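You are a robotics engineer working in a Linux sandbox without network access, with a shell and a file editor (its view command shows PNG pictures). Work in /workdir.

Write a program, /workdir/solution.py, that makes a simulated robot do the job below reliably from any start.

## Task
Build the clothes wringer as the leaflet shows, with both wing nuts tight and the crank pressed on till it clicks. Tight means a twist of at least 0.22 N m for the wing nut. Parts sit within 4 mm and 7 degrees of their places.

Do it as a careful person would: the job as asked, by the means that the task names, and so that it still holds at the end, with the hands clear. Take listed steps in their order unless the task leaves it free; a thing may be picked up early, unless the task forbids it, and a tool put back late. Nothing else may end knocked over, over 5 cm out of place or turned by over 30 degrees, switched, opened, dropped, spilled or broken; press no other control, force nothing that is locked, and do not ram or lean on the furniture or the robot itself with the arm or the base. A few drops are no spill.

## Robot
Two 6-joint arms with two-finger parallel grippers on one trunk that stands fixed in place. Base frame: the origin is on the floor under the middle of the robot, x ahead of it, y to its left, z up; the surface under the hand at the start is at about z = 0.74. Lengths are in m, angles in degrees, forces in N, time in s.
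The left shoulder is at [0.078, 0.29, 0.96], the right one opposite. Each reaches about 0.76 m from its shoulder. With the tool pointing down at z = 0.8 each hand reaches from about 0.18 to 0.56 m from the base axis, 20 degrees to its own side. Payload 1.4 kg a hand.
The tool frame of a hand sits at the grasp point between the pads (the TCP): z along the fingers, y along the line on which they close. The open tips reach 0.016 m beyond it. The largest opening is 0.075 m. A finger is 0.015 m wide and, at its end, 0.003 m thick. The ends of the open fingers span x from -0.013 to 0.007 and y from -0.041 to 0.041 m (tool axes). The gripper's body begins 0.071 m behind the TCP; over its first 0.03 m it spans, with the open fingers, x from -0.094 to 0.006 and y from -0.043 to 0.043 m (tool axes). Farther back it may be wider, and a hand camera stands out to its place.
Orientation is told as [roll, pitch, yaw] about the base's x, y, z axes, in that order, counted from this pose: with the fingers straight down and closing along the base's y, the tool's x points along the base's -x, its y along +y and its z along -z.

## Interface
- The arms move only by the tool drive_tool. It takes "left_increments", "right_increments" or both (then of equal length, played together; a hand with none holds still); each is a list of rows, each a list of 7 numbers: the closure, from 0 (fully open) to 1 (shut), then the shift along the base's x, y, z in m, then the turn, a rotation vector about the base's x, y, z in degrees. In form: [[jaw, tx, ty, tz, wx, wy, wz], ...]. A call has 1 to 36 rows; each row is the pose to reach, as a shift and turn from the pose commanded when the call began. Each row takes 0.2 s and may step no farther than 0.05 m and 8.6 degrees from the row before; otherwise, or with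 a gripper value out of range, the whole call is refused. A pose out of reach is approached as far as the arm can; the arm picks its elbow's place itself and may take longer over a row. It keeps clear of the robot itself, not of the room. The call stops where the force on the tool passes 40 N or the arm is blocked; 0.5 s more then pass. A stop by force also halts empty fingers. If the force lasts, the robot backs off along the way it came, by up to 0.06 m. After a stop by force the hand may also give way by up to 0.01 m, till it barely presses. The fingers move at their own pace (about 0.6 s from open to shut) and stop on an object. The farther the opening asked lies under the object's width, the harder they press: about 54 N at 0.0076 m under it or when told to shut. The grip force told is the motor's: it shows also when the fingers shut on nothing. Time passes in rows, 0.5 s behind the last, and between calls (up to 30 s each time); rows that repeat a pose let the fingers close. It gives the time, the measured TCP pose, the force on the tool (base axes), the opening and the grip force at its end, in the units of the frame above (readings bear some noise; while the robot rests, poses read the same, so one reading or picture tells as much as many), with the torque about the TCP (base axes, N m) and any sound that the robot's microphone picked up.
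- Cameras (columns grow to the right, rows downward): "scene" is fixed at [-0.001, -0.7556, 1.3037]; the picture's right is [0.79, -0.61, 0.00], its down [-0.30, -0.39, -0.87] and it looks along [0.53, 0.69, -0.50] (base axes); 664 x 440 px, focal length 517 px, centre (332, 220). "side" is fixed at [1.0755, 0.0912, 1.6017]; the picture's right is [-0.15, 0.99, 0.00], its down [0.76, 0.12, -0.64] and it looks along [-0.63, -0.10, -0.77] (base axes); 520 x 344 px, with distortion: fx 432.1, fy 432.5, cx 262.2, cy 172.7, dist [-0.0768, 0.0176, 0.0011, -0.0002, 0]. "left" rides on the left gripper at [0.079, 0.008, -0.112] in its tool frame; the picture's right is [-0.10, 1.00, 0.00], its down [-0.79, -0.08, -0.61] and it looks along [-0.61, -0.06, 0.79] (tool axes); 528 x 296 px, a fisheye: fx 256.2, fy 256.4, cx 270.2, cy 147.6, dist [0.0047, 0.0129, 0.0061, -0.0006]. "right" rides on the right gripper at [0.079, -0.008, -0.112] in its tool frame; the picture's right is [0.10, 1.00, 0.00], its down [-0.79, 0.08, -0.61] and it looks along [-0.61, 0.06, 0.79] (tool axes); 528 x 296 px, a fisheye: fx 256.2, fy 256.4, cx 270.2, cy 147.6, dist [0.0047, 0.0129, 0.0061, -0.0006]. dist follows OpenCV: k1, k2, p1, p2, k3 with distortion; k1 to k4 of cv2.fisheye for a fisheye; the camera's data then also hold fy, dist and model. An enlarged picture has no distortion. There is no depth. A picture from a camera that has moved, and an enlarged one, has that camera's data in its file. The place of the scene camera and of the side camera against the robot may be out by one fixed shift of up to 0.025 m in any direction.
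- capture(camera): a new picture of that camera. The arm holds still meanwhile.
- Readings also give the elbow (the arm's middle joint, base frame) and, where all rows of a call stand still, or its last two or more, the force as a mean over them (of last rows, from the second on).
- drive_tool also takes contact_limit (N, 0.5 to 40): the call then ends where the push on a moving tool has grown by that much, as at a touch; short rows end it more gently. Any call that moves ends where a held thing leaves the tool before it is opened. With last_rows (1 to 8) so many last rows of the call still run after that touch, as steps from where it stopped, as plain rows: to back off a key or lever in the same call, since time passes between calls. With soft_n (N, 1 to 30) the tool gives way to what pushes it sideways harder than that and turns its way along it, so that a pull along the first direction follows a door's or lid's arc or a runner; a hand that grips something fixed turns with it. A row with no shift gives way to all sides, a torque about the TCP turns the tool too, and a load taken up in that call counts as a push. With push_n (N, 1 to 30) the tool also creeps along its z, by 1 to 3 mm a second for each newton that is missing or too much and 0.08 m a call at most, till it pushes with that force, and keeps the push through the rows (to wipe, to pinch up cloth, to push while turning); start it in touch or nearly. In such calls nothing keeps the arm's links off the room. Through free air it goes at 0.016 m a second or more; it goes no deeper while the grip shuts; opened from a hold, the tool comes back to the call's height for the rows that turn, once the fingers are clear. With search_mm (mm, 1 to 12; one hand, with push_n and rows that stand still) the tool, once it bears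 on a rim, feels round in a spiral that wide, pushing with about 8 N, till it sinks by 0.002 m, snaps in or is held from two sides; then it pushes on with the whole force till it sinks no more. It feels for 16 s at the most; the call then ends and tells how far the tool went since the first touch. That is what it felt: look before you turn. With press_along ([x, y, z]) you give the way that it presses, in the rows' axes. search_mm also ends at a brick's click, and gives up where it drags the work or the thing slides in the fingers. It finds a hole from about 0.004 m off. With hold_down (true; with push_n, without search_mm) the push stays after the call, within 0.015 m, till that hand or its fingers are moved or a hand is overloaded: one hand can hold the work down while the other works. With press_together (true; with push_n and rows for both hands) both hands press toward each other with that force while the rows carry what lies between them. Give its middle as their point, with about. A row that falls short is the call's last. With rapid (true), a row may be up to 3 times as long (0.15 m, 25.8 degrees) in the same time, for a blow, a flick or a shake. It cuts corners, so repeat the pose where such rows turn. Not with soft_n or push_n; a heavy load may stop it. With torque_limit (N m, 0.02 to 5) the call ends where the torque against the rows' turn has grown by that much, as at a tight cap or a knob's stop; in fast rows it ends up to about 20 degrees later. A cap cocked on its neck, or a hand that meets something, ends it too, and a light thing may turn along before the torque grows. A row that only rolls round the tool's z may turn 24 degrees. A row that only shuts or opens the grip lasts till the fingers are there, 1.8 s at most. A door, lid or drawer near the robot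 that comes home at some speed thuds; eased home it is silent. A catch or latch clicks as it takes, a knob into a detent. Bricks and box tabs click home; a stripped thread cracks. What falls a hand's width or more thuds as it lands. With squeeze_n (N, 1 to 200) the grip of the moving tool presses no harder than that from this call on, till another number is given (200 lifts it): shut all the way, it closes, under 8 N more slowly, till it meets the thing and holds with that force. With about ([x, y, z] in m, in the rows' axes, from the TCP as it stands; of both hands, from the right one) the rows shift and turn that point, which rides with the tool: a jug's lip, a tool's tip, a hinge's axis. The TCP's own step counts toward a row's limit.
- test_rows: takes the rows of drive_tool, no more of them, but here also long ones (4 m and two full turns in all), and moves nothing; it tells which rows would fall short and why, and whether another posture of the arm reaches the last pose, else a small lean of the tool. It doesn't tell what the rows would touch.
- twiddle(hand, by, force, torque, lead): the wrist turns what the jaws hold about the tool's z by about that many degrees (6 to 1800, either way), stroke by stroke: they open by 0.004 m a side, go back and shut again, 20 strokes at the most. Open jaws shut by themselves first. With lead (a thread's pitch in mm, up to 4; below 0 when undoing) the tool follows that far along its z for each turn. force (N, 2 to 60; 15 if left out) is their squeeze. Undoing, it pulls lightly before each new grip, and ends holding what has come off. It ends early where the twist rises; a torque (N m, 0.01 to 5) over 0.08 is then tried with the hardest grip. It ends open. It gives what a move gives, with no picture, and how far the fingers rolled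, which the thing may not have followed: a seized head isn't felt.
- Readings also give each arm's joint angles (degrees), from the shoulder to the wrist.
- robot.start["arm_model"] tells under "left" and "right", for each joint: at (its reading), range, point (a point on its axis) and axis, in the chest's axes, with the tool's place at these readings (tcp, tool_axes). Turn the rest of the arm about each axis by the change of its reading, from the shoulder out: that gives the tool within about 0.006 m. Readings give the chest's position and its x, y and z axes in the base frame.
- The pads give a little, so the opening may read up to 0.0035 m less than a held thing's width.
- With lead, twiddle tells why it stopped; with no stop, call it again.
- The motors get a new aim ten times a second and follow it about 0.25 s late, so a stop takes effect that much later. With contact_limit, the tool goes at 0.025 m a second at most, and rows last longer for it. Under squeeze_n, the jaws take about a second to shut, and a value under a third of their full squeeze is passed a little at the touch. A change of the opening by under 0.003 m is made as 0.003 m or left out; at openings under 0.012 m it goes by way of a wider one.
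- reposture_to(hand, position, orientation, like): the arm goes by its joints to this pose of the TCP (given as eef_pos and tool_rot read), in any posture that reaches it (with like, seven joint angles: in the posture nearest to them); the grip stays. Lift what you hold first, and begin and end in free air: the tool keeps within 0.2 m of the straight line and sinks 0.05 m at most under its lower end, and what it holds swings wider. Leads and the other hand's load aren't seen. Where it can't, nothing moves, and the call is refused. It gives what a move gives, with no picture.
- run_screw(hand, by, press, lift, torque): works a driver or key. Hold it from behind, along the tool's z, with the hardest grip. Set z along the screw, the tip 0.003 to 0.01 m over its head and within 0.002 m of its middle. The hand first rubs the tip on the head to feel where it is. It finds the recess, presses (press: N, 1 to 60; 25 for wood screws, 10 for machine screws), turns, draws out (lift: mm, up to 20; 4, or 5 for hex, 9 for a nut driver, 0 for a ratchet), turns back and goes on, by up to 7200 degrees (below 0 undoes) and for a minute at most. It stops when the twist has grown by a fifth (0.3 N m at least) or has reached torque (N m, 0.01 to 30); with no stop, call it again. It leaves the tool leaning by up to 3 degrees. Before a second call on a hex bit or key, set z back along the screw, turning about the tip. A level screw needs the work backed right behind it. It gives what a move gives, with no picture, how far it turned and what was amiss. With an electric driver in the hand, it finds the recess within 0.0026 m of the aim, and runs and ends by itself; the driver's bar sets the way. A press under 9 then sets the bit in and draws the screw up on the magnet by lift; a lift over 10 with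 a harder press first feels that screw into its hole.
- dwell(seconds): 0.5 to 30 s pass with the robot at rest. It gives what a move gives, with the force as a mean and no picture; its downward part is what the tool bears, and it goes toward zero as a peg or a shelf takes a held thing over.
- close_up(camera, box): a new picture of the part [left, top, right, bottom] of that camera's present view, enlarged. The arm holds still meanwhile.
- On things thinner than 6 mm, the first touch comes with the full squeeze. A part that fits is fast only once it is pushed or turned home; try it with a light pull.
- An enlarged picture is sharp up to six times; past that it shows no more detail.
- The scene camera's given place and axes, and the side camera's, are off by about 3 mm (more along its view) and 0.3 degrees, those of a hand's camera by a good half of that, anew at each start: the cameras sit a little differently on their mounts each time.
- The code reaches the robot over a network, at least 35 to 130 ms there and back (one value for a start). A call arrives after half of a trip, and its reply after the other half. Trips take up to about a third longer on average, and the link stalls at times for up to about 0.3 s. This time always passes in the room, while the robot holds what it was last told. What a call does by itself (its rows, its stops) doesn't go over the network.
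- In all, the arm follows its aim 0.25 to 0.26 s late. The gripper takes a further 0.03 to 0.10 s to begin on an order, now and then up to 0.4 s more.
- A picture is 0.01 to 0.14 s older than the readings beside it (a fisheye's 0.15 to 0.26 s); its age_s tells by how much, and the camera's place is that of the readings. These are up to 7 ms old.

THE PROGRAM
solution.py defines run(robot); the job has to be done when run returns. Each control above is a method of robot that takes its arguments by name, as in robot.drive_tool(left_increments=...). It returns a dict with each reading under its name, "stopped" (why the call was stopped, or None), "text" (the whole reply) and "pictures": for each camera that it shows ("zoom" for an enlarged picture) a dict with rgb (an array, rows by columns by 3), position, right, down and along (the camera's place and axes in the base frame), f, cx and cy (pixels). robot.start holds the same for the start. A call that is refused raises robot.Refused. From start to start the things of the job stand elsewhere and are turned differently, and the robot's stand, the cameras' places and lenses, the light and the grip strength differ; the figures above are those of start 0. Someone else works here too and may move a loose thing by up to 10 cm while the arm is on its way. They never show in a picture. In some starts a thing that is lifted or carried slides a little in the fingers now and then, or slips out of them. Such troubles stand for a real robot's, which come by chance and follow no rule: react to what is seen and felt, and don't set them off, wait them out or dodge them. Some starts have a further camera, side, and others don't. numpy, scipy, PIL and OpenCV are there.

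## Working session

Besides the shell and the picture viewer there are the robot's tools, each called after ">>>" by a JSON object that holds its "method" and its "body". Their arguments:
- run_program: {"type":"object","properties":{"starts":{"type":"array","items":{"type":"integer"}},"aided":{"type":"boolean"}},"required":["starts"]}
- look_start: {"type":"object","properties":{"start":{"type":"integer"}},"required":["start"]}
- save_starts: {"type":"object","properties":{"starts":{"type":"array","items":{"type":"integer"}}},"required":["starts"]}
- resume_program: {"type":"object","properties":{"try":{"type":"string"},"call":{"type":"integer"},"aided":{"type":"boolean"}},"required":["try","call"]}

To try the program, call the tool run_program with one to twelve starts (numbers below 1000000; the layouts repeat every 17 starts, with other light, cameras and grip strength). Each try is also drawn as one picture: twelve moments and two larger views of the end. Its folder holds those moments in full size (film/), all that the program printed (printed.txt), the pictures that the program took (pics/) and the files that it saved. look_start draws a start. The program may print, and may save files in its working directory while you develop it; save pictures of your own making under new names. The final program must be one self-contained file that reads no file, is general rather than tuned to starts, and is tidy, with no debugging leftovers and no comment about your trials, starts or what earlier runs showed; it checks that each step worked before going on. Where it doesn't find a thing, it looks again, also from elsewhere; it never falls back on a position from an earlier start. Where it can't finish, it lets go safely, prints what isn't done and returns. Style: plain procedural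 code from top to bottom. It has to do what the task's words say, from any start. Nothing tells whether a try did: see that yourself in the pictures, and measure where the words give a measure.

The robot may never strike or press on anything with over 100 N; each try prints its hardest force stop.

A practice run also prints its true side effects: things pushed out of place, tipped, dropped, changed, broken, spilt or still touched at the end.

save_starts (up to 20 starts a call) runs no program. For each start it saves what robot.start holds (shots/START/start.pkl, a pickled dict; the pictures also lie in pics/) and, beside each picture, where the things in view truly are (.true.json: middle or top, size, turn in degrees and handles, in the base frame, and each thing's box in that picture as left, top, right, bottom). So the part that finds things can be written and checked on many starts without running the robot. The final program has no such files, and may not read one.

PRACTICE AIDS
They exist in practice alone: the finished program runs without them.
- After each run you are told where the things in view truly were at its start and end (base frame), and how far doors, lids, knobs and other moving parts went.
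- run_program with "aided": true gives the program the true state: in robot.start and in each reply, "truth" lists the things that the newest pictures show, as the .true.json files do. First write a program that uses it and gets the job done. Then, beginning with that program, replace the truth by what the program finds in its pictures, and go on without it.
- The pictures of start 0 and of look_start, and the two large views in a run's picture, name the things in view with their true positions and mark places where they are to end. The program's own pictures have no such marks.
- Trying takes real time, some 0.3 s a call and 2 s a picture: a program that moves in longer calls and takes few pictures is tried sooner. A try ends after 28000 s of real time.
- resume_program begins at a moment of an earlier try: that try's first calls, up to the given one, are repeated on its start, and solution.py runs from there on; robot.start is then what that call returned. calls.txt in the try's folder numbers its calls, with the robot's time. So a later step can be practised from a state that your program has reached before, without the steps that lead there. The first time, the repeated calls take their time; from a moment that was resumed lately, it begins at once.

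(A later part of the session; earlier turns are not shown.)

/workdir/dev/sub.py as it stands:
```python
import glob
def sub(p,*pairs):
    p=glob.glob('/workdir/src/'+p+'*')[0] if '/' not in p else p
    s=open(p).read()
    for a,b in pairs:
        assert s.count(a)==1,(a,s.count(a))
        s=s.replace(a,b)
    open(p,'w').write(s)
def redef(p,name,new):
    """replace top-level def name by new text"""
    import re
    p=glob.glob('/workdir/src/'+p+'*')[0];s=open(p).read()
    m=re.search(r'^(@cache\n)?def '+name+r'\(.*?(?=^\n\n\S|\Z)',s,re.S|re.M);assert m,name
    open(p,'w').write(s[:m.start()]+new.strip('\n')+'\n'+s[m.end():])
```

```bash
cd /workdir; cat /tmp/e.py; wc -l src/*.py
```

```text
import sys;sys.path.insert(0,'/workdir/dev')
from sub import *
sub('40',("""    cell.clicked |= 'click' in reply['text'].lower()
""","""    cell.sounds += reply['text'].partition('heard:')[2].partition('\\n')[0]
"""),("    cell.clicked = False\n","    cell.sounds = ''\n"))
sub('50',("""            arm.command, arm.sent, arm.thrusts = arm.reading, arm.reading, []
""","""            for either in cell.arms:
                either.command, either.sent, either.thrusts = either.reading, either.reading, []
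"""))
sub('89',("""    for away in (0.012, 0.006):
        view = snap(arm, apply(place_of(thing), spot), 0.07)
        observe(view, cell.frame, 6)
        if thing is not cell.frame and not observe(view, thing):
            lose(thing, 'is not on the shaft')
        settle(arm, tool(away), unit(force), 0.006)
    work(arm, [tool(0)], 0.004)
""","""    for away in (0.012, 0.007, 0.007, 0.007):
        view = snap(arm, apply(place_of(thing), spot), 0.07)
        seen = observe(view, cell.frame, 6)
        if not (seen if thing is cell.frame else observe(view, thing)):
            raise RuntimeError(f'the {thing.kind} is not seen before the fingertips')
        if gap(true_pose(arm), tool(0.007))[0] < 2 * MM:
            break
        settle(arm, tool(away), unit(force), 0.006)
    work(arm, [tool(0)], 0.004)
"""),("""    return drive(arm, [arm.command] * 2, 0.008)
""","""    return drive(arm, [arm.command] * 3, 0.008)


def clicked():
    return 'snap' in cell.sounds or 'click' in cell.sounds


def press_crank(seat):
    left, right = cell.arms
    way = cell.frame.pose[:3, 1]
    if not clicked():
        touch(left, cell.frame, CHEEK, -16 * way)
        take_up(seat.part, 1.5 * MM, 3)
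        touch(right, seat.part, HUB_BACK, 30 * way)
        for arm, force in [(left, -6), (left, -12)] + [(right, force) for force in range(3, 34, 3)]:
            if push(arm, force * way) or clicked() or np.linalg.norm(arm.force) > 33:
                break
        for arm in (right, left):
            relax(arm)
            glide(arm, shifted(true_pose(arm), 0.03 * arm.side * way), pace=0.008)
    if not clicked():
        raise RuntimeError('the crank did not click')
"""),("""    seat.place[[0, 2], 3] = apply(roller.pose, -0.168 * Y)[[0, 2]]
""","""    seat.place[[0, 2], 3] = apply(roller.pose, -0.168 * Y)[[0, 2]]
    cell.sounds = ''
"""))
sub('88',("""    seat.done = seen and look_at_nut(arm, nut) and nut.pose[2, 3] < seat.place[2, 3] + 2 * MM
    let_go(arm, SWING_OPENING)
    if not seat.done:
""","""    tight = seen and look_at_nut(arm, nut) and nut.pose[2, 3] < seat.place[2, 3] + 2 * MM
    let_go(arm, SWING_OPENING)
    if not tight:
"""))
sub('85',("""def pass_on(""","""def put_away(arm, thing):
    \"\"\"Lays a held part down as it hangs, at the nearest free spot of the table.\"\"\"
    movers, tool = gripper(arm.width + 0.02) + [(thing.model, thing.pose)], true_pose(arm)
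    level = tool[2, 3] - height_of(movers, tool[None])[0] + cell.table + BOARD + 3 * MM
    tools = pose(block(np.arange(0.3, 0.65, 0.04), np.arange(-0.5, 0.5, 0.04), (level,)), tool[:3, :3])
    tools = tools[(leeway(postures_for(arm, tools)) > 3) & (clearance(movers, tools, surroundings(arm), 0.03) > 0.02)]
    for goal in sorted(tools, key=lambda goal: gap(goal, tool)[0])[:5]:
        postures = route(arm, goal)
        if postures is not None:
            travel(arm, goal, postures)
            cell.last_seen = middle_of(thing)
            hand_over(thing, None)
            let_go(arm, thing.width)
            return forget(thing)
    raise RuntimeError(f'there is no place to lay the {thing.kind} down')


def pass_on("""),("""        raise RuntimeError(f'the {thing.kind} is held in a way that leads nowhere')
    return insert""","""        return put_away(arm, thing)
    return insert"""),("""def check_hold(arm, thing):
    \"\"\"Makes sure that the part is in the hand, and measures how it sits there.\"\"\"
    if thing.width > 3 * MM and arm.width < max(thing.width - 5 * MM, 0.6 * MM):
""","""def check_hold(arm, thing):
    \"\"\"Makes sure that the part is in the hand, and measures how it sits there.\"\"\"
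    if arm.width < max(thing.width - 5 * MM, 0.6 * MM):
"""))
redef('90','measure','''
def measure(cameras, thing, seat, level, radius=0.06):
    """Looks at the frame and the part at the seat's sites. Returns the kinds of those that were seen."""
    points = site_points(seat, level)
    seen = set()
    for camera in cameras:
        eye = apply(true_pose(camera), camera.mount[:3, 3])
        screens = bodies_of([cell.frame]) + [body for arm in cell.arms for body in arm_bodies(arm)[:3]]
        shown = [point for point in points if in_lens(camera, point)[1]
                 and screened(screens, eye, point + block((-15, 15), (-15, 15), (5, 20)) * MM).mean() < 0.8]
        close = shown and radius < 0.1 and seat.kind != 'drip pan'
        for point, reach in [(point, radius) for point in shown] if close else [(points.mean(0), 0.2)]:
            view = snap(camera, point, reach)
            seen |= {body.kind for body, least in ((cell.frame, 6), (thing, 3)) if observe(view, body, least)}
    return seen
''')
sub('90',("""    measure([arm], thing, seat, hover + 0.014)
    cameras =""","""    seen = measure([arm], thing, seat, hover + 0.014)
    cameras ="""),("""    measure(cameras[:-1], thing, seat, hover + 0.014, 0.2)
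    measure(cameras[:-1], thing, seat, hover + 0.014)
""","""    for radius in (0.2, 0.06):
        seen |= measure(cameras[:-1], thing, seat, hover + 0.014, radius)
    if 'frame' not in seen:
        raise RuntimeError('the frame is not seen where it was')
"""),("""        measure(cameras, thing, seat, level)
        if (np.abs""","""        if thing.kind not in measure(cameras, thing, seat, level):
            check_hold(arm, thing)
        if (np.abs"""),("""    hand_over(thing, cell.frame)
    if thing.kind not in ('wing nut', 'crank'):
        thing.pose = min(seat.place @ symmetries(thing.kind), key=lambda place: gap(place, seat.goal)[1])
    seat.part = thing
    let_go(arm, thing.width)
    take_up(thing, 2 * MM, 2)
    measure(cameras, thing, seat, 0)
""","""    hand_over(thing, cell.frame)
    if thing.kind in FASTENERS:
        seat.goal = pose(seat.place[:3, 3], thing.pose[:3, :3])
    else:
        thing.pose = seat.goal = min(seat.place @ symmetries(thing.kind), key=lambda place: gap(place, seat.goal)[1])
    seat.part = thing
    let_go(arm, thing.width)
    check_seat(seat, cameras)


def sits(seat, cameras):
    """Whether the cameras show the part in its seat; a fastener need only be started."""
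    thing, rest = seat.part, FASTENERS.get(seat.kind, 0)
    thing.pose = shifted(seat.goal, -rest / 2 * seat.way)
    take_up(thing, 1.5 * MM + np.abs(seat.way) * rest / 3, (1.5, 1.5, 1.5 + 10 * (thing.kind == 'wing nut')))
    seen = thing.kind in measure(cameras, thing, seat, rest / 2)
    upright = 'roller' in thing.kind or rest or abs(thing.pose[2, 2]) > np.cos(np.radians(6))
    return (seen and upright and -3 * MM < level_of(thing, seat) < rest + 2.5 * MM
            and np.linalg.norm(across(seat, offsets(thing, seat, 0)), axis=1).max() < 4 * MM)


def check_seat(seat, cameras):
    """Makes sure that the part sits, if need be by looks from elsewhere. If it doesn't, it is a loose part again."""
    def evidence(level):
        thing.pose = shifted(seat.goal, -level * seat.way)
        take_up(thing, 4 * MM, min(8, 0.4 / thing.model.size))
        return sum(fit_in(view, thing, cell.doubt).evidence for view in views)

    if cameras and sits(seat, cameras):
        return
    thing, points, views = seat.part, site_points(seat, 0), []
    arm = cell.arms[int(seat.place[1, 3] < 0)]
    thing.pose = shifted(seat.goal, -seat.mouth * seat.way)
    park(other_arm(arm))
    for leans, bearing in (((50, 60, 40), 65), ((35, 25, 45), 15)):
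        if look_from(arm, points.mean(0), 0.24 + 0.4 * np.ptp(points[:, 1]), directions(leans, 180 - arm.side * (bearing + np.array([0, -20, 20])))):
            views.append(snap(arm, site_points(seat, seat.mouth / 2).mean(0), thing.model.size + seat.mouth / 2 + 0.03))
            observe(views[-1], cell.frame, 6)
            if sits(seat, [arm]):
                return
    evidence(max(np.arange(0, seat.mouth + 0.012, 0.008), key=evidence))
    seat.part = None
    if not sum(observe(view, thing, 8) for view in views):
        lose(thing, 'is not in its seat')
    hand_over(thing, None)
    raise RuntimeError(f'the {thing.kind} sits amiss')
"""),("TRIES = 6\n","FASTENERS = {'wing nut': 7 * MM, 'crank': 10 * MM}\n"))
s=open('/workdir/src/90_fitting.py').read();open('/workdir/src/90_fitting.py','w').write(s[:s.index('\n\ndef advance')])
open('/workdir/src/95_job.py','w').write('''

# ---------------------------------------------------------------- the job

MOST_TROUBLES = 7
MOST_STEPS = 30


def held_things():
    return [thing for arm in cell.arms for thing in held_by(arm)]


def advance(seat):
    """Takes the next step toward filling a seat."""
    if seat.part is not None:
        if seat.kind == 'wing nut':
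            tighten(seat)
        if seat.kind == 'crank':
            press_crank(seat)
        seat.done = True
    elif held_things():
        carry_on(held_things()[0], seat)
    elif lacking(seat.kind):
        search(cell.last_seen)
    else:
        if seat.kind == 'crank':
            find_shaft(seat)
        loose = [thing for thing in held_by(None) if thing.kind == seat.kind]
        on_frame = [thing for thing in loose if middle_of(thing)[2] > cell.table + 0.06]
        pick_up(*choose_pick(on_frame or loose, seat))


def recover(seat):
    """After a trouble, finds out how things stand."""
    for arm in cell.arms:
        relax(arm)
        for thing in held_by(arm):
            check_hold(arm, thing)
        if not held_by(arm):
            let_go(arm, arm.width)
    regain_frame()
    if seat.part is not None:
        check_seat(seat, [])


def fill(seat):
    """Fills a seat step by step, and goes on from where things are if a step goes wrong."""
    troubles, step = 0, advance
    for arm in cell.arms:
        arm.tried = []
    for _ in range(MOST_STEPS):
        try:
            step(seat)
            step = advance
        except (RuntimeError, ValueError, cell.robot.Refused) as trouble:
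            print(f'{seat.kind}: {trouble}')
            troubles, step = troubles + 1, recover
        if seat.done or troubles > MOST_TROUBLES:
            break
    if not seat.done:
        raise RuntimeError(f'the {seat.kind} could not be fitted')


def clear_hand(arm):
    relax(arm)
    for thing in held_by(arm):
        put_away(arm, thing)
    park(arm)


def run(robot):
    set_up(robot)
    cell.seats = leaflet_seats()
    try:
        find_frame()
        survey()
        for seat in cell.seats:
            fill(seat)
    except (RuntimeError, ValueError, robot.Refused) as trouble:
        print(f'Giving up: {trouble}')
    for arm in cell.arms:
        try:
            clear_hand(arm)
        except (RuntimeError, ValueError, robot.Refused) as trouble:
            print(f'The {arm.name} hand is not clear: {trouble}')
    undone = [seat.kind for seat in cell.seats if not seat.done]
    print('Not done: ' + ', '.join(undone) if undone else 'The wringer is built.')
''')
sub('75',("    return thing, arm, some_of(grips, [index])","    return arm, thing, some_of(grips, [index])"),("The part, the arm and the grip with","The arm, the part and the grip with"))
sub('/workdir/dev/hook.py',("vars(cell).setdefault('clicked', False)","vars(cell).setdefault('sounds', '')"),("b.part = a.part; b.done = getattr(a, 'done', a.part is not None)","vars(b).update({k: v for k, v in vars(a).items() if k in ('part', 'done', 'goal', 'height', 'aside')})"))
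sub('/workdir/dev/hook2.py',("'' if r else 'UNSEEN'","'' if thing.kind in r else 'UNSEEN','' if 'frame' in r else 'NOFRAME'"),
("    _wrap('start_thread'","""    _wrap('sits',None,lambda r,seat,cams:log(' sits',r,mm(offsets(seat.part,seat,0)).tolist()))
    _wrap('push',None,lambda r,arm,f:log('  push',arm.name[0],np.round(np.linalg.norm(f)),inF(apply(true_pose(arm),FINGERTIPS)),arm.force))
    _wrap('touch',None,lambda r,arm,*a:log('TOUCH',arm.name[0],say(true_pose(arm)),inF(apply(true_pose(arm),FINGERTIPS))))
    for name in ('search','recover','put_away','find_shaft'): _wrap(name,lambda *a,name=name:log(name.upper()))
    _wrap('drive',None,_driven)
    _wrap('start_thread'"""))
open('/workdir/dev/hook2.py','a').write('''def _driven(r,arm,commands,*a,**k):
    if os.path.isdir('st') and not r:
        caller=[f.name for f in traceback.extract_stack(limit=7) if f.name in('settle','follow')]
        if caller and len(commands)>2:
            with open('sag.txt','a') as h: print(caller[-1],arm.side,sum(t.borne for t in held_by(arm)),*np.round(np.r_[arm.joints,joints_for(arm,arm.command),arm.play,arm.sag],3),file=h)
''')
sub('/workdir/dev/fake.py',("g['tighten']=f_tighten;","g['tighten']=lambda s:None;g['sits']=lambda *a:True;g['slide_on']=lambda *a:True;g['push']=lambda *a:setattr(cell,'sounds','snap'*(a[0].side<0));g['regain_frame']=lambda:None;"))
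   203 src/10_geometry.py
   156 src/20_models.py
   201 src/30_vision.py
   204 src/40_arms.py
   227 src/50_motion.py
   165 src/60_sight.py
   221 src/65_search.py
   136 src/70_survey.py
   273 src/75_grips.py
    38 src/80_seats.py
   157 src/85_handling.py
   104 src/88_nuts.py
    59 src/89_crank.py
   178 src/90_fitting.py
  2322 total
```

```bash
cd /workdir; cat dev/sub.py
```

```text
import glob
def sub(p,*pairs):
    p=glob.glob('/workdir/src/'+p+'*')[0] if '/' not in p else p
    s=open(p).read()
    for a,b in pairs:
        assert s.count(a)==1,(a,s.count(a))
        s=s.replace(a,b)
    open(p,'w').write(s)
def redef(p,name,new):
    """replace top-level def name by new text"""
    import re
    p=glob.glob('/workdir/src/'+p+'*')[0];s=open(p).read()
    m=re.search(r'^(@cache\n)?def '+name+r'\(.*?(?=^\n\n\S|\Z)',s,re.S|re.M);assert m,name
    open(p,'w').write(s[:m.start()]+new.strip('\n')+'\n'+s[m.end():])
```

```bash
cd /workdir; cp -r src /tmp/src_bak6; cp -r dev /tmp/dev_bak6; python3 - <<'E'
s=open('/tmp/e.py').read()
s=s.replace('''    """Whether the cameras show the part in its seat; a fastener need only be started."""''','''    \\"\\"\\"Whether the cameras show the part in its seat; a fastener need only be started.\\"\\"\\"''')
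s=s.replace('''    """Makes sure that the part sits, if need be by looks from elsewhere. If it doesn't, it is a loose part again."""''','''    \\"\\"\\"Makes sure that the part sits, if need be by looks from elsewhere. If it doesn't, it is a loose part again.\\"\\"\\"''')
open('/tmp/e.py','w').write(s)
E
python3 /tmp/e.py && cat src/40_arms.py src/50_motion.py
```

```text
# ---------------------------------------------------------------- the arms and what is known of the cell

cell = SimpleNamespace()

OPENING = 0.075
TOOL_DOWN = np.diag([-1.0, 1.0, -1.0])
LINKS = ((0, 0, 0), (0.02, 0, 0), (0, 0, 0.264), (0, 0, 0.2524), (0, 0, 0.0738), (0, 0, 0.1665))
AXES = (Z, Y, Y, Y, -X, Z)
TCP_ASIDE = 0.044
JOINT_LOW = np.array([-120, -85, 4, -74, -82, -118])
JOINT_HIGH = np.array([120, 115, 158, 101, 82, 118])
LAG = np.array([0.28, 0.75, 0.45, 0.25, 0.48, 0.38])
PLAY = 0.15
STIFFNESS = np.radians([70, 65, 45, 20, 10, 12])
MIDDLING = np.array([0, 25, 80, 45, 0, 0])


def link_poses(arm, joints):
    """The poses of the arm's foot and its six links, for one posture or many; the last is the tool's."""
    poses = [pose(arm.foot + 0 * joints[..., :3])]
    for link, axis, angle in zip(LINKS, AXES, joints.T):
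        poses.append(poses[-1] @ pose(link, rot(axis, angle)))
    return poses[:-1] + [poses[-1] @ pose(TCP_ASIDE * X)]


def tool_at(arm, joints):
    return link_poses(arm, joints)[-1]


def joints_for(arm, tools):
    """The joint angles for one or many tool poses; out of reach, the elbow's angle is negative."""
    x, z = tools[..., :3, 0], tools[..., :3, 2]
    centre = tools[..., :3, 3] - TCP_ASIDE * x - LINKS[5][2] * z - arm.foot
    heading = np.arctan2(centre[..., 1], centre[..., 0])
    out = np.stack([np.cos(heading), np.sin(heading), 0 * heading], -1)
    swing = np.arcsin((z * np.cross(Z, out)).sum(-1).clip(-1, 1))
    pitch = np.arctan2((z * out).sum(-1), z[..., 2]) % (2 * np.pi)
    reach = (centre * out).sum(-1) - LINKS[1][0] - LINKS[4][2] * np.sin(pitch)
    height = centre[..., 2] - LINKS[4][2] * np.cos(pitch)
    upper, fore = LINKS[2][2], LINKS[3][2]
    bend = (reach ** 2 + height ** 2 - upper ** 2 - fore ** 2) / (2 * upper * fore)
    elbow = np.where(bend < 1, np.arccos(bend.clip(-1, 1)), 1 - bend)
    shoulder = np.arctan2(reach, height) - np.arctan2(fore * np.sin(elbow), upper + fore * np.cos(elbow))
    unrolled = np.cos(pitch)[..., None] * out - np.sin(pitch)[..., None] * Z
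    roll = np.arctan2((x * np.cross(z, unrolled)).sum(-1), (x * unrolled).sum(-1))
    return np.degrees(np.stack([heading, shoulder, elbow, pitch - shoulder - elbow, swing, roll], -1))


def leeway(joints):
    """Degrees to the nearest joint limit; near a stretched elbow they count less."""
    room = np.minimum(joints - JOINT_LOW, JOINT_HIGH - joints)
    return np.minimum(room.min(-1), (joints[..., 2] - 14) / 2)


def tool_pose(position, tilt=0, yaw=0, roll=0):
    """A tool pose that points down, rolled about itself, tilted away from the robot and then turned."""
    return pose(position, rot(Z, yaw) @ rot(Y, -tilt) @ rot(Z, roll) @ TOOL_DOWN)


def take_readings(reply):
    cell.sounds += reply['text'].partition('heard:')[2].partition('\n')[0]
    for arm in cell.arms:
        angles = Rotation.from_euler('xyz', reply[arm.name + '_tool_rot'], degrees=True)
        arm.reading = pose(reply[arm.name + '_eef_pos'], angles.as_matrix() @ TOOL_DOWN)
        arm.joints = joints_for(arm, arm.reading)
        arm.width = reply[arm.name + '_gripper_width']
        arm.force = np.array(reply[arm.name + '_wrist_force'])
        arm.torque = np.array(reply[arm.name + '_torque'])


def other_arm(arm):
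    return cell.arms[arm is cell.arms[0]]


# The motors' readings miss the true poses. A Kalman filter learns a small twist of every link of both arms
# from the pictures. It also holds the errors of the frame's pose and of the subject, the part in work.

ARM_ERRORS = 59
FRAME_ERRORS = slice(2 * ARM_ERRORS, 2 * ARM_ERRORS + 6)
SUBJECT_ERRORS = slice(2 * ARM_ERRORS + 6, 2 * ARM_ERRORS + 12)
LOCAL_DOUBT = np.r_[[1.2 * MM] * 3, [np.radians(0.25)] * 3]


def arm_doubts():
    """The sizes expected of the links' twists, of the joints' sag and play and of what these leave unexplained."""
    twists = [np.r_[[2 * MM] * 3, np.radians((0.5 if link < 4 else 1.5) + 1.5 * np.abs(axis))]
              for link, axis in enumerate((0 * Z, *AXES))]
    return np.r_[np.concatenate(twists), np.radians([0.2, 0.2, 0.5, 0.5, 0.5] + [PLAY] * 6), LOCAL_DOUBT]


def carried(place, point):
    """Turns a twist in the axes of a pose into the shift of a point and the turn, in base axes."""
    axes = place[..., :3, :3]
    return np.block([[axes, np.cross(axes, (point - place[..., :3, 3])[..., None], axis=-2)], [0 * axes, axes]])


def error_effects(arm, joints, point):
    """How each of the arm's errors shifts a point that rides with the tool, and turns the tool."""
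    links = link_poses(arm, joints)
    effects = [carried(link, point) for link in links]
    origins = np.array([link[..., :3, 3] for link in links])
    hinges = np.stack([effect[..., 3:] @ axis for effect, axis in zip(effects[1:], AXES)], -1)
    masses = ((1.4, origins[2:4].mean(0)), (1.0, origins[3:5].mean(0)), (1.2, origins[5:].mean(0)))
    for joint in range(1, 6):
        load = sum(mass * np.cross(centre - origins[joint + 1], -9.8 * Z) for mass, centre in masses[min(joint - 1, 2):])
        effects.append(hinges[..., [joint]] * (load * hinges[..., 3:, joint]).sum(-1)[..., None, None])
    return np.concatenate(effects + [hinges * arm.play, carried(pose(origins[6]), point)], -1)


def true_pose(arm, reading=None):
    reading = arm.reading if reading is None else reading
    error = error_effects(arm, joints_for(arm, reading), reading[..., :3, 3]) @ cell.errors[arm.errors]
    return moved(reading, error[..., :3], np.degrees(error[..., 3:]))


def reading_for(arm, true):
    reading = true
    for _ in range(4):
        reading = moved(reading, *difference(true, true_pose(arm, reading)))
    return reading


def postures_for(arm, trues):
    """The joint angles for many true poses, roughly: the arm's errors are taken for mere offsets of its joints."""
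    return joints_for(arm, trues) + MIDDLING - joints_for(arm, true_pose(arm, tool_at(arm, MIDDLING)))


def age_errors():
    """The unexplained part of an arm's error fades as the arm leaves the posture where it was seen."""
    for arm in cell.arms:
        kept = np.exp(-np.linalg.norm(arm.joints - arm.seen_joints) / 100 - 0.02)
        local = np.arange(arm.errors.stop - 6, arm.errors.stop)
        cell.errors[local] *= kept
        cell.doubt[local] *= kept
        cell.doubt[:, local] *= kept
        cell.doubt[local, local] += (1 - kept ** 2) * LOCAL_DOUBT ** 2
        arm.seen_joints = arm.joints


def set_doubt(errors, spread):
    cell.doubt[errors] = cell.doubt[:, errors] = 0
    cell.doubt[errors, errors] = spread


def make_thing(kind, place, holder=None):
    """A part's pose is kept relative to its holder: an arm, the frame, or none for a loose part.

    Borne is the weight (N) with which it hangs on a hand.
    """
    return SimpleNamespace(kind=kind, model=FRAME if kind == 'frame' else MODELS[kind], pose=place, holder=holder,
                           borne=0.0, spins=np.zeros(len(COILS)))


def place_of(thing):
    if thing.holder is None:
        return thing.pose
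    return (cell.frame.pose if thing.holder is cell.frame else true_pose(thing.holder)) @ thing.pose


def hand_over(thing, holder):
    """Keeps the thing where it is, but relative to another holder."""
    place = place_of(thing)
    thing.pose, thing.holder = np.eye(4), holder
    thing.pose = inverse(place_of(thing)) @ place


def held_by(holder):
    return [thing for thing in cell.things if thing.holder is holder]


def bodies_of(things):
    return [(thing.model, place_of(thing)) for thing in things]


def gripper(width):
    return [(FINGERS[side], pose(side * width / 2 * Y)) for side in (1, -1)] + [(HAND, np.eye(4)), (CAMERA, np.eye(4))]


def arm_bodies(arm, tool=None, width=None):
    """The gripper, the wrist and the forearm, as they are or as they would be at a true pose."""
    links = link_poses(arm, arm.joints if tool is None else postures_for(arm, tool))
    tool, width = (true_pose(arm), arm.width) if tool is None else (tool, width)
    return [(model, tool @ offset) for model, offset in gripper(width)] + [(WRIST, links[4]), (FOREARM, links[3])]


def set_up(robot):
    cell.robot = robot
    cell.arms = [SimpleNamespace(name=name, side=side, foot=np.array([0.06, 0.3 * side, 0]) + robot.start['chest position'],
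                                 errors=slice(number * ARM_ERRORS, (number + 1) * ARM_ERRORS), sag=np.zeros(6),
                                 play=np.zeros(6), thrusts=[], tried=[])
                 for number, (name, side) in enumerate((('left', 1), ('right', -1)))]
    cell.sounds = ''
    take_readings(robot.start)
    for arm in cell.arms:
        arm.lens = robot.start['pictures'][arm.name]
        arm.mount = inverse(arm.reading) @ make_view(arm.lens).pose
        arm.command = arm.sent = arm.reading
        arm.opening, arm.seen_joints = min(arm.width, OPENING), arm.joints
    cell.doubt = np.diag(np.r_[arm_doubts(), arm_doubts(), np.zeros(12)] ** 2)
    cell.errors = np.zeros(len(cell.doubt))
    cell.frame, cell.subject, cell.things, cell.fixtures = None, None, [], [(STAND, np.eye(4))]
    cell.table = 0.74


# ---------------------------------------------------------------- moving

def follow_play(arm, commands):
    """Keeps track of the side of its play on which each joint will lie after these commands."""
    motor = arm.joints
    for joints in joints_for(arm, np.array(commands)) - arm.sag:
        step = motor.clip(joints - LAG - 0.1, joints + LAG + 0.1) - motor
        motor, arm.play = motor + step, (arm.play + step / PLAY).clip(-1, 1)


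def yielding(arm, joints, points, force):
    """By how many degrees the soft joints give way, in each of many postures, when a point of the hand pushes with a force."""
    links = link_poses(arm, joints)
    links[6] = links[6] @ pose(-TCP_ASIDE * X)
    torques = [(link[:, :3, :3] @ axis * np.cross(points - link[:, :3, 3], force)).sum(1) for link, axis in zip(links[1:], AXES)]
    return np.transpose(torques) / STIFFNESS


def braced(arm, commands):
    """The commands, changed by as much as the joints give way under the load that the hand bears or is to exert."""
    tools = np.array(commands)
    joints = joints_for(arm, tools)
    loads = [(apply(thing.pose, thing.model.centre), thing.borne * Z) for thing in held_by(arm)] + arm.thrusts
    return list(tool_at(arm, joints + sum(yielding(arm, joints, apply(tools, point[None])[:, 0], force) for point, force in loads)))


def drive(arm, commands, pace=0.04, **options):
    """Leads the arm through commanded poses, at most pace (m) a row. Returns why it was stopped, if it was."""
    follow_play(arm, commands)
    path, corners = [], braced(arm, commands)
    for start, end in zip([arm.sent] + corners, corners):
        length, angle = gap(start, end)
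        count = int(max(length / pace, angle / min(7.5, 400 * pace))) + 1
        path += [blend(start, end, step / count) for step in range(1, count + 1)]
    while path:
        count = next((n for n, place in enumerate(path) if n == 36 or gap(place, arm.sent)[1] > 95), len(path))
        closure = float(np.clip(1 - arm.opening / OPENING, 0, 1))
        rows = [[closure, *np.concatenate(difference(place, arm.sent)).tolist()] for place in path[:count]]
        reply = cell.robot.drive_tool(**{arm.name + '_increments': rows}, **options)
        take_readings(reply)
        if reply['stopped']:
            for either in cell.arms:
                either.command, either.sent, either.thrusts = either.reading, either.reading, []
            return reply['stopped']
        arm.sent, path = path[count - 1], path[count:]
    arm.command = commands[-1]
    return None


def drive_freely(arm, commands, pace=0.04):
    stopped = drive(arm, commands, pace)
    if stopped:
        raise RuntimeError(f'the {arm.name} arm was stopped: {stopped}')


def set_jaws(arm, opening, **options):
    arm.opening = min(opening, OPENING)
    drive(arm, [arm.command], **options)


def joint_line(start, end, step=5):
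    return np.linspace(start, end, int(np.abs(end - start).max() / step) + 2)[1:]


def leading(arm, postures):
    """Commands that lead each joint by its sag and by the lag that its friction gives, and the joints' last ways."""
    ways = np.zeros(6)
    last, commands = arm.joints, []
    lead = joints_for(arm, arm.command) - arm.joints
    for joints in postures:
        moving = np.abs(joints - last) > 0.15
        ways, last = np.where(moving, np.sign(joints - last), ways), np.where(moving, joints, last)
        commands.append(tool_at(arm, joints + np.where(ways == 0, lead, arm.sag + ways * LAG)))
    return commands, ways


def follow(arm, postures, pace=0.04):
    """Moves through joint postures in free air."""
    commands, ways = leading(arm, postures)
    drive_freely(arm, commands + commands[-1:], pace)
    if gap(arm.reading, tool_at(arm, postures[-1]))[0] > 0.02:
        drive(arm, [arm.reading])
        raise RuntimeError(f'the {arm.name} arm fell short of its goal')
    arm.sag = arm.sag + 0.6 * np.abs(ways) * (postures[-1] - arm.joints).clip(-1, 1)


def glide(arm, *targets, pace=0.02):
    """Moves the tool along straight lines through true poses."""
    start, postures = arm.reading, []
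    for target in targets:
        end = reading_for(arm, target)
        length, angle = gap(start, end)
        count = int(max(length / pace, angle / 6)) + 1
        postures += [joints_for(arm, blend(start, end, step / count)) for step in range(1, count + 1)]
        start = end
    follow(arm, postures, 1.5 * pace)


def work(arm, targets, pace=0.04, **options):
    """Moves the tool through true poses while it is in touch with something. Returns why it was stopped, if it was."""
    return drive(arm, leading(arm, [joints_for(arm, reading_for(arm, target)) for target in targets])[0], pace, **options)


def relax(arm):
    """Takes the push off the tool where it stands."""
    arm.thrusts = []
    drive(arm, [tool_at(arm, arm.joints + arm.sag)] * 2, 0.01)


def settle(arm, target, way=-Z, run_up=0.014):
    """Brings the tool to a true pose with a slow run-up along the way.

    The joints stick, slip and have play. They only come to rest alike if they always arrive from the same side.
    """
    wanted = reading_for(arm, target)
    run = joints_for(arm, wanted) - joints_for(arm, shifted(wanted, -run_up * way))
    ways = np.where(np.abs(run) > 0.1, np.sign(run), (1, 1, 1, 1, -1, -1))
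    play, arm.play = arm.play, ways
    joints = joints_for(arm, reading_for(arm, target))
    arm.play = play
    run = ways * np.maximum(np.abs(run), 2 * PLAY + 0.25)
    aim = joints + arm.sag + ways * LAG
    start = aim - run - 2 * ways * LAG
    drive_freely(arm, [tool_at(arm, posture) for posture in (start, start, *(aim - share * run for share in (0.7, 0.45, 0.25, 0.1, 0, 0)))])
    arm.sag = arm.sag + 0.6 * (joints - arm.joints).clip(-1, 1)


def surroundings(arm, but=()):
    """The bodies that the arm must keep clear of."""
    things = [thing for thing in cell.things if thing.holder is not arm and not any(thing is other for other in but)]
    return bodies_of(things) + cell.fixtures + arm_bodies(other_arm(arm))


def height_of(movers, places):
    """The height of the movers' lowest corner at each place."""
    corners = np.vstack([apply(offset, model.corners) for model, offset in movers])
    return (places[:, 2, :3] @ corners.T).min(1) + places[:, 2, 3]


def room_along(arm, postures, width=None):
    """The clearance of the arm, with what it holds, at each of the postures."""
    links = link_poses(arm, np.array(postures))
    tools = true_pose(arm, links[6])
    movers = gripper(arm.width if width is None else width) + [(thing.model, thing.pose) for thing in held_by(arm)]
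    obstacles = surroundings(arm)
    cap = 0.025
    return np.minimum.reduce([clearance(movers, tools, obstacles, cap), height_of(movers, tools) - cell.table - 8 * MM,
                              clearance([(WRIST, np.eye(4))], links[4], obstacles, cap),
                              clearance([(FOREARM, np.eye(4))], links[3], arm_bodies(other_arm(arm)), cap)])


def ways_off(arm, reading):
    """Runs of postures that lead from a pose into more open space: straight ones, and upward after a step aside."""
    back = -reading[:3, 2]
    homeward = unit((arm.foot - reading[:3, 3]) * (1, 1, 0))
    shifts = (0.04 * Z, 0.05 * back, 0.1 * Z, 0.07 * (Z + homeward), 0.11 * back, 0.18 * Z, 0.05 * Z - 0.12 * X,
              0.1 * Z - 0.18 * X, 0.15 * Z + 0.1 * homeward, 0.25 * Z + 0.1 * homeward, 0.12 * Z + 0.2 * homeward)
    paths = [np.outer((0.25, 0.5, 0.75, 1), shift) for shift in shifts]
    paths += [step + np.outer((0, 0.05, 0.1, 0.15), Z) for step in (0.03 * X, -0.03 * X, 0.04 * back)]
    runs = [joints_for(arm, shifted(reading, path)) for path in paths]
    return [[]] + [list(run) for run in runs if leeway(run).min() > -3]


def route(arm, goal, worst=150):
    """The joint postures of a short and roomy way to a true pose, or None if all ways are worse than allowed."""
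    start, end = arm.joints, joints_for(arm, reading_for(arm, goal))
    if leeway(end) < -4:
        return None
    ends = tool_at(arm, np.array([start, end]))
    tight = room_along(arm, [start, end])
    marks = np.array([(0, 0, 0), (0.05, 0, -0.06), (-0.05, 0.04, -0.06)])

    def lines(corners):
        return np.vstack([joint_line(a, b, 2.0) for a, b in zip(corners, corners[1:])])

    def length(corners):
        return np.abs(np.diff(corners, axis=0)[:, :4]).max(1).sum()

    def narrowness(corners, every=1):
        """A cost for passing near things, other than by leaving or entering the two ends."""
        if len(corners) == 1:
            return 0.0
        postures = lines(corners)[::-every]
        away = np.linalg.norm(apply(tool_at(arm, postures), marks)[:, None] - apply(ends, marks), axis=3).max(2)
        room = room_along(arm, postures)
        least = room[room < (np.minimum(tight, 0.012) - 2.5 * MM + np.maximum(0.12 * away, 0.3 * away - 0.006)).min(1)].min(initial=0.02)
        return 1 / max(least + 2 * MM, 1e-9) - 1 / 0.022

    outs = [(run, narrowness(run)) for run in ([start] + run for run in ways_off(arm, ends[0]))]
    ins = [(run, narrowness(run)) for run in (run[::-1] + [end] for run in ways_off(arm, ends[1]))]
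    plans = []
    for out, leaving in outs:
        for into, entering in ins:
            middle = (out[-1] + into[0]) / 2
            raised = np.r_[middle[0], -15, 80, 85, middle[4:]]
            for via in ([], [(middle + raised) / 2], [raised]):
                plans.append((length(out + via + into) + leaving + entering + 10 * len(via), out, via, into))
    best, limit = None, length([start, end]) + worst
    for cost, out, via, into in sorted(plans, key=lambda plan: plan[0]):
        crossing = [out[-1], *via, into[0]]
        if cost < limit and cost + narrowness(crossing, 6) < limit and cost + narrowness(crossing) < limit:
            best, limit = out + via + into, cost + narrowness(crossing)
    return None if best is None else lines(best)


def travel(arm, goal, postures=None):
    """Moves along a route, the slower the less room it has."""
    postures = route(arm, goal, 1500) if postures is None else postures
    if postures is None:
        raise RuntimeError(f'no clear way for the {arm.name} arm')
    postures = np.vstack([arm.joints, postures])
    points = tool_at(arm, postures)
    steps = np.array([max(length / 0.035, angle / 6.5) for length, angle in map(gap, points, points[1:])])
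    room = minimum_filter1d(room_along(arm, postures), 4)[1:]
    times = np.r_[0, np.cumsum(steps / np.interp(room, (0.003, 0.012, 0.024), (0.16, 0.33, 1)))]
    moments = np.linspace(0, times[-1], int(times[-1]) + 2)[1:]
    follow(arm, np.column_stack([np.interp(moments, times, column) for column in postures.T]), 0.048)


def rest_pose(arm):
    return tool_pose((0.27, 0.42 * arm.side, 1.05), 20, 25 * arm.side)


def park(arm):
    if gap(true_pose(arm), rest_pose(arm))[0] > 0.04:
        travel(arm, rest_pose(arm))
```

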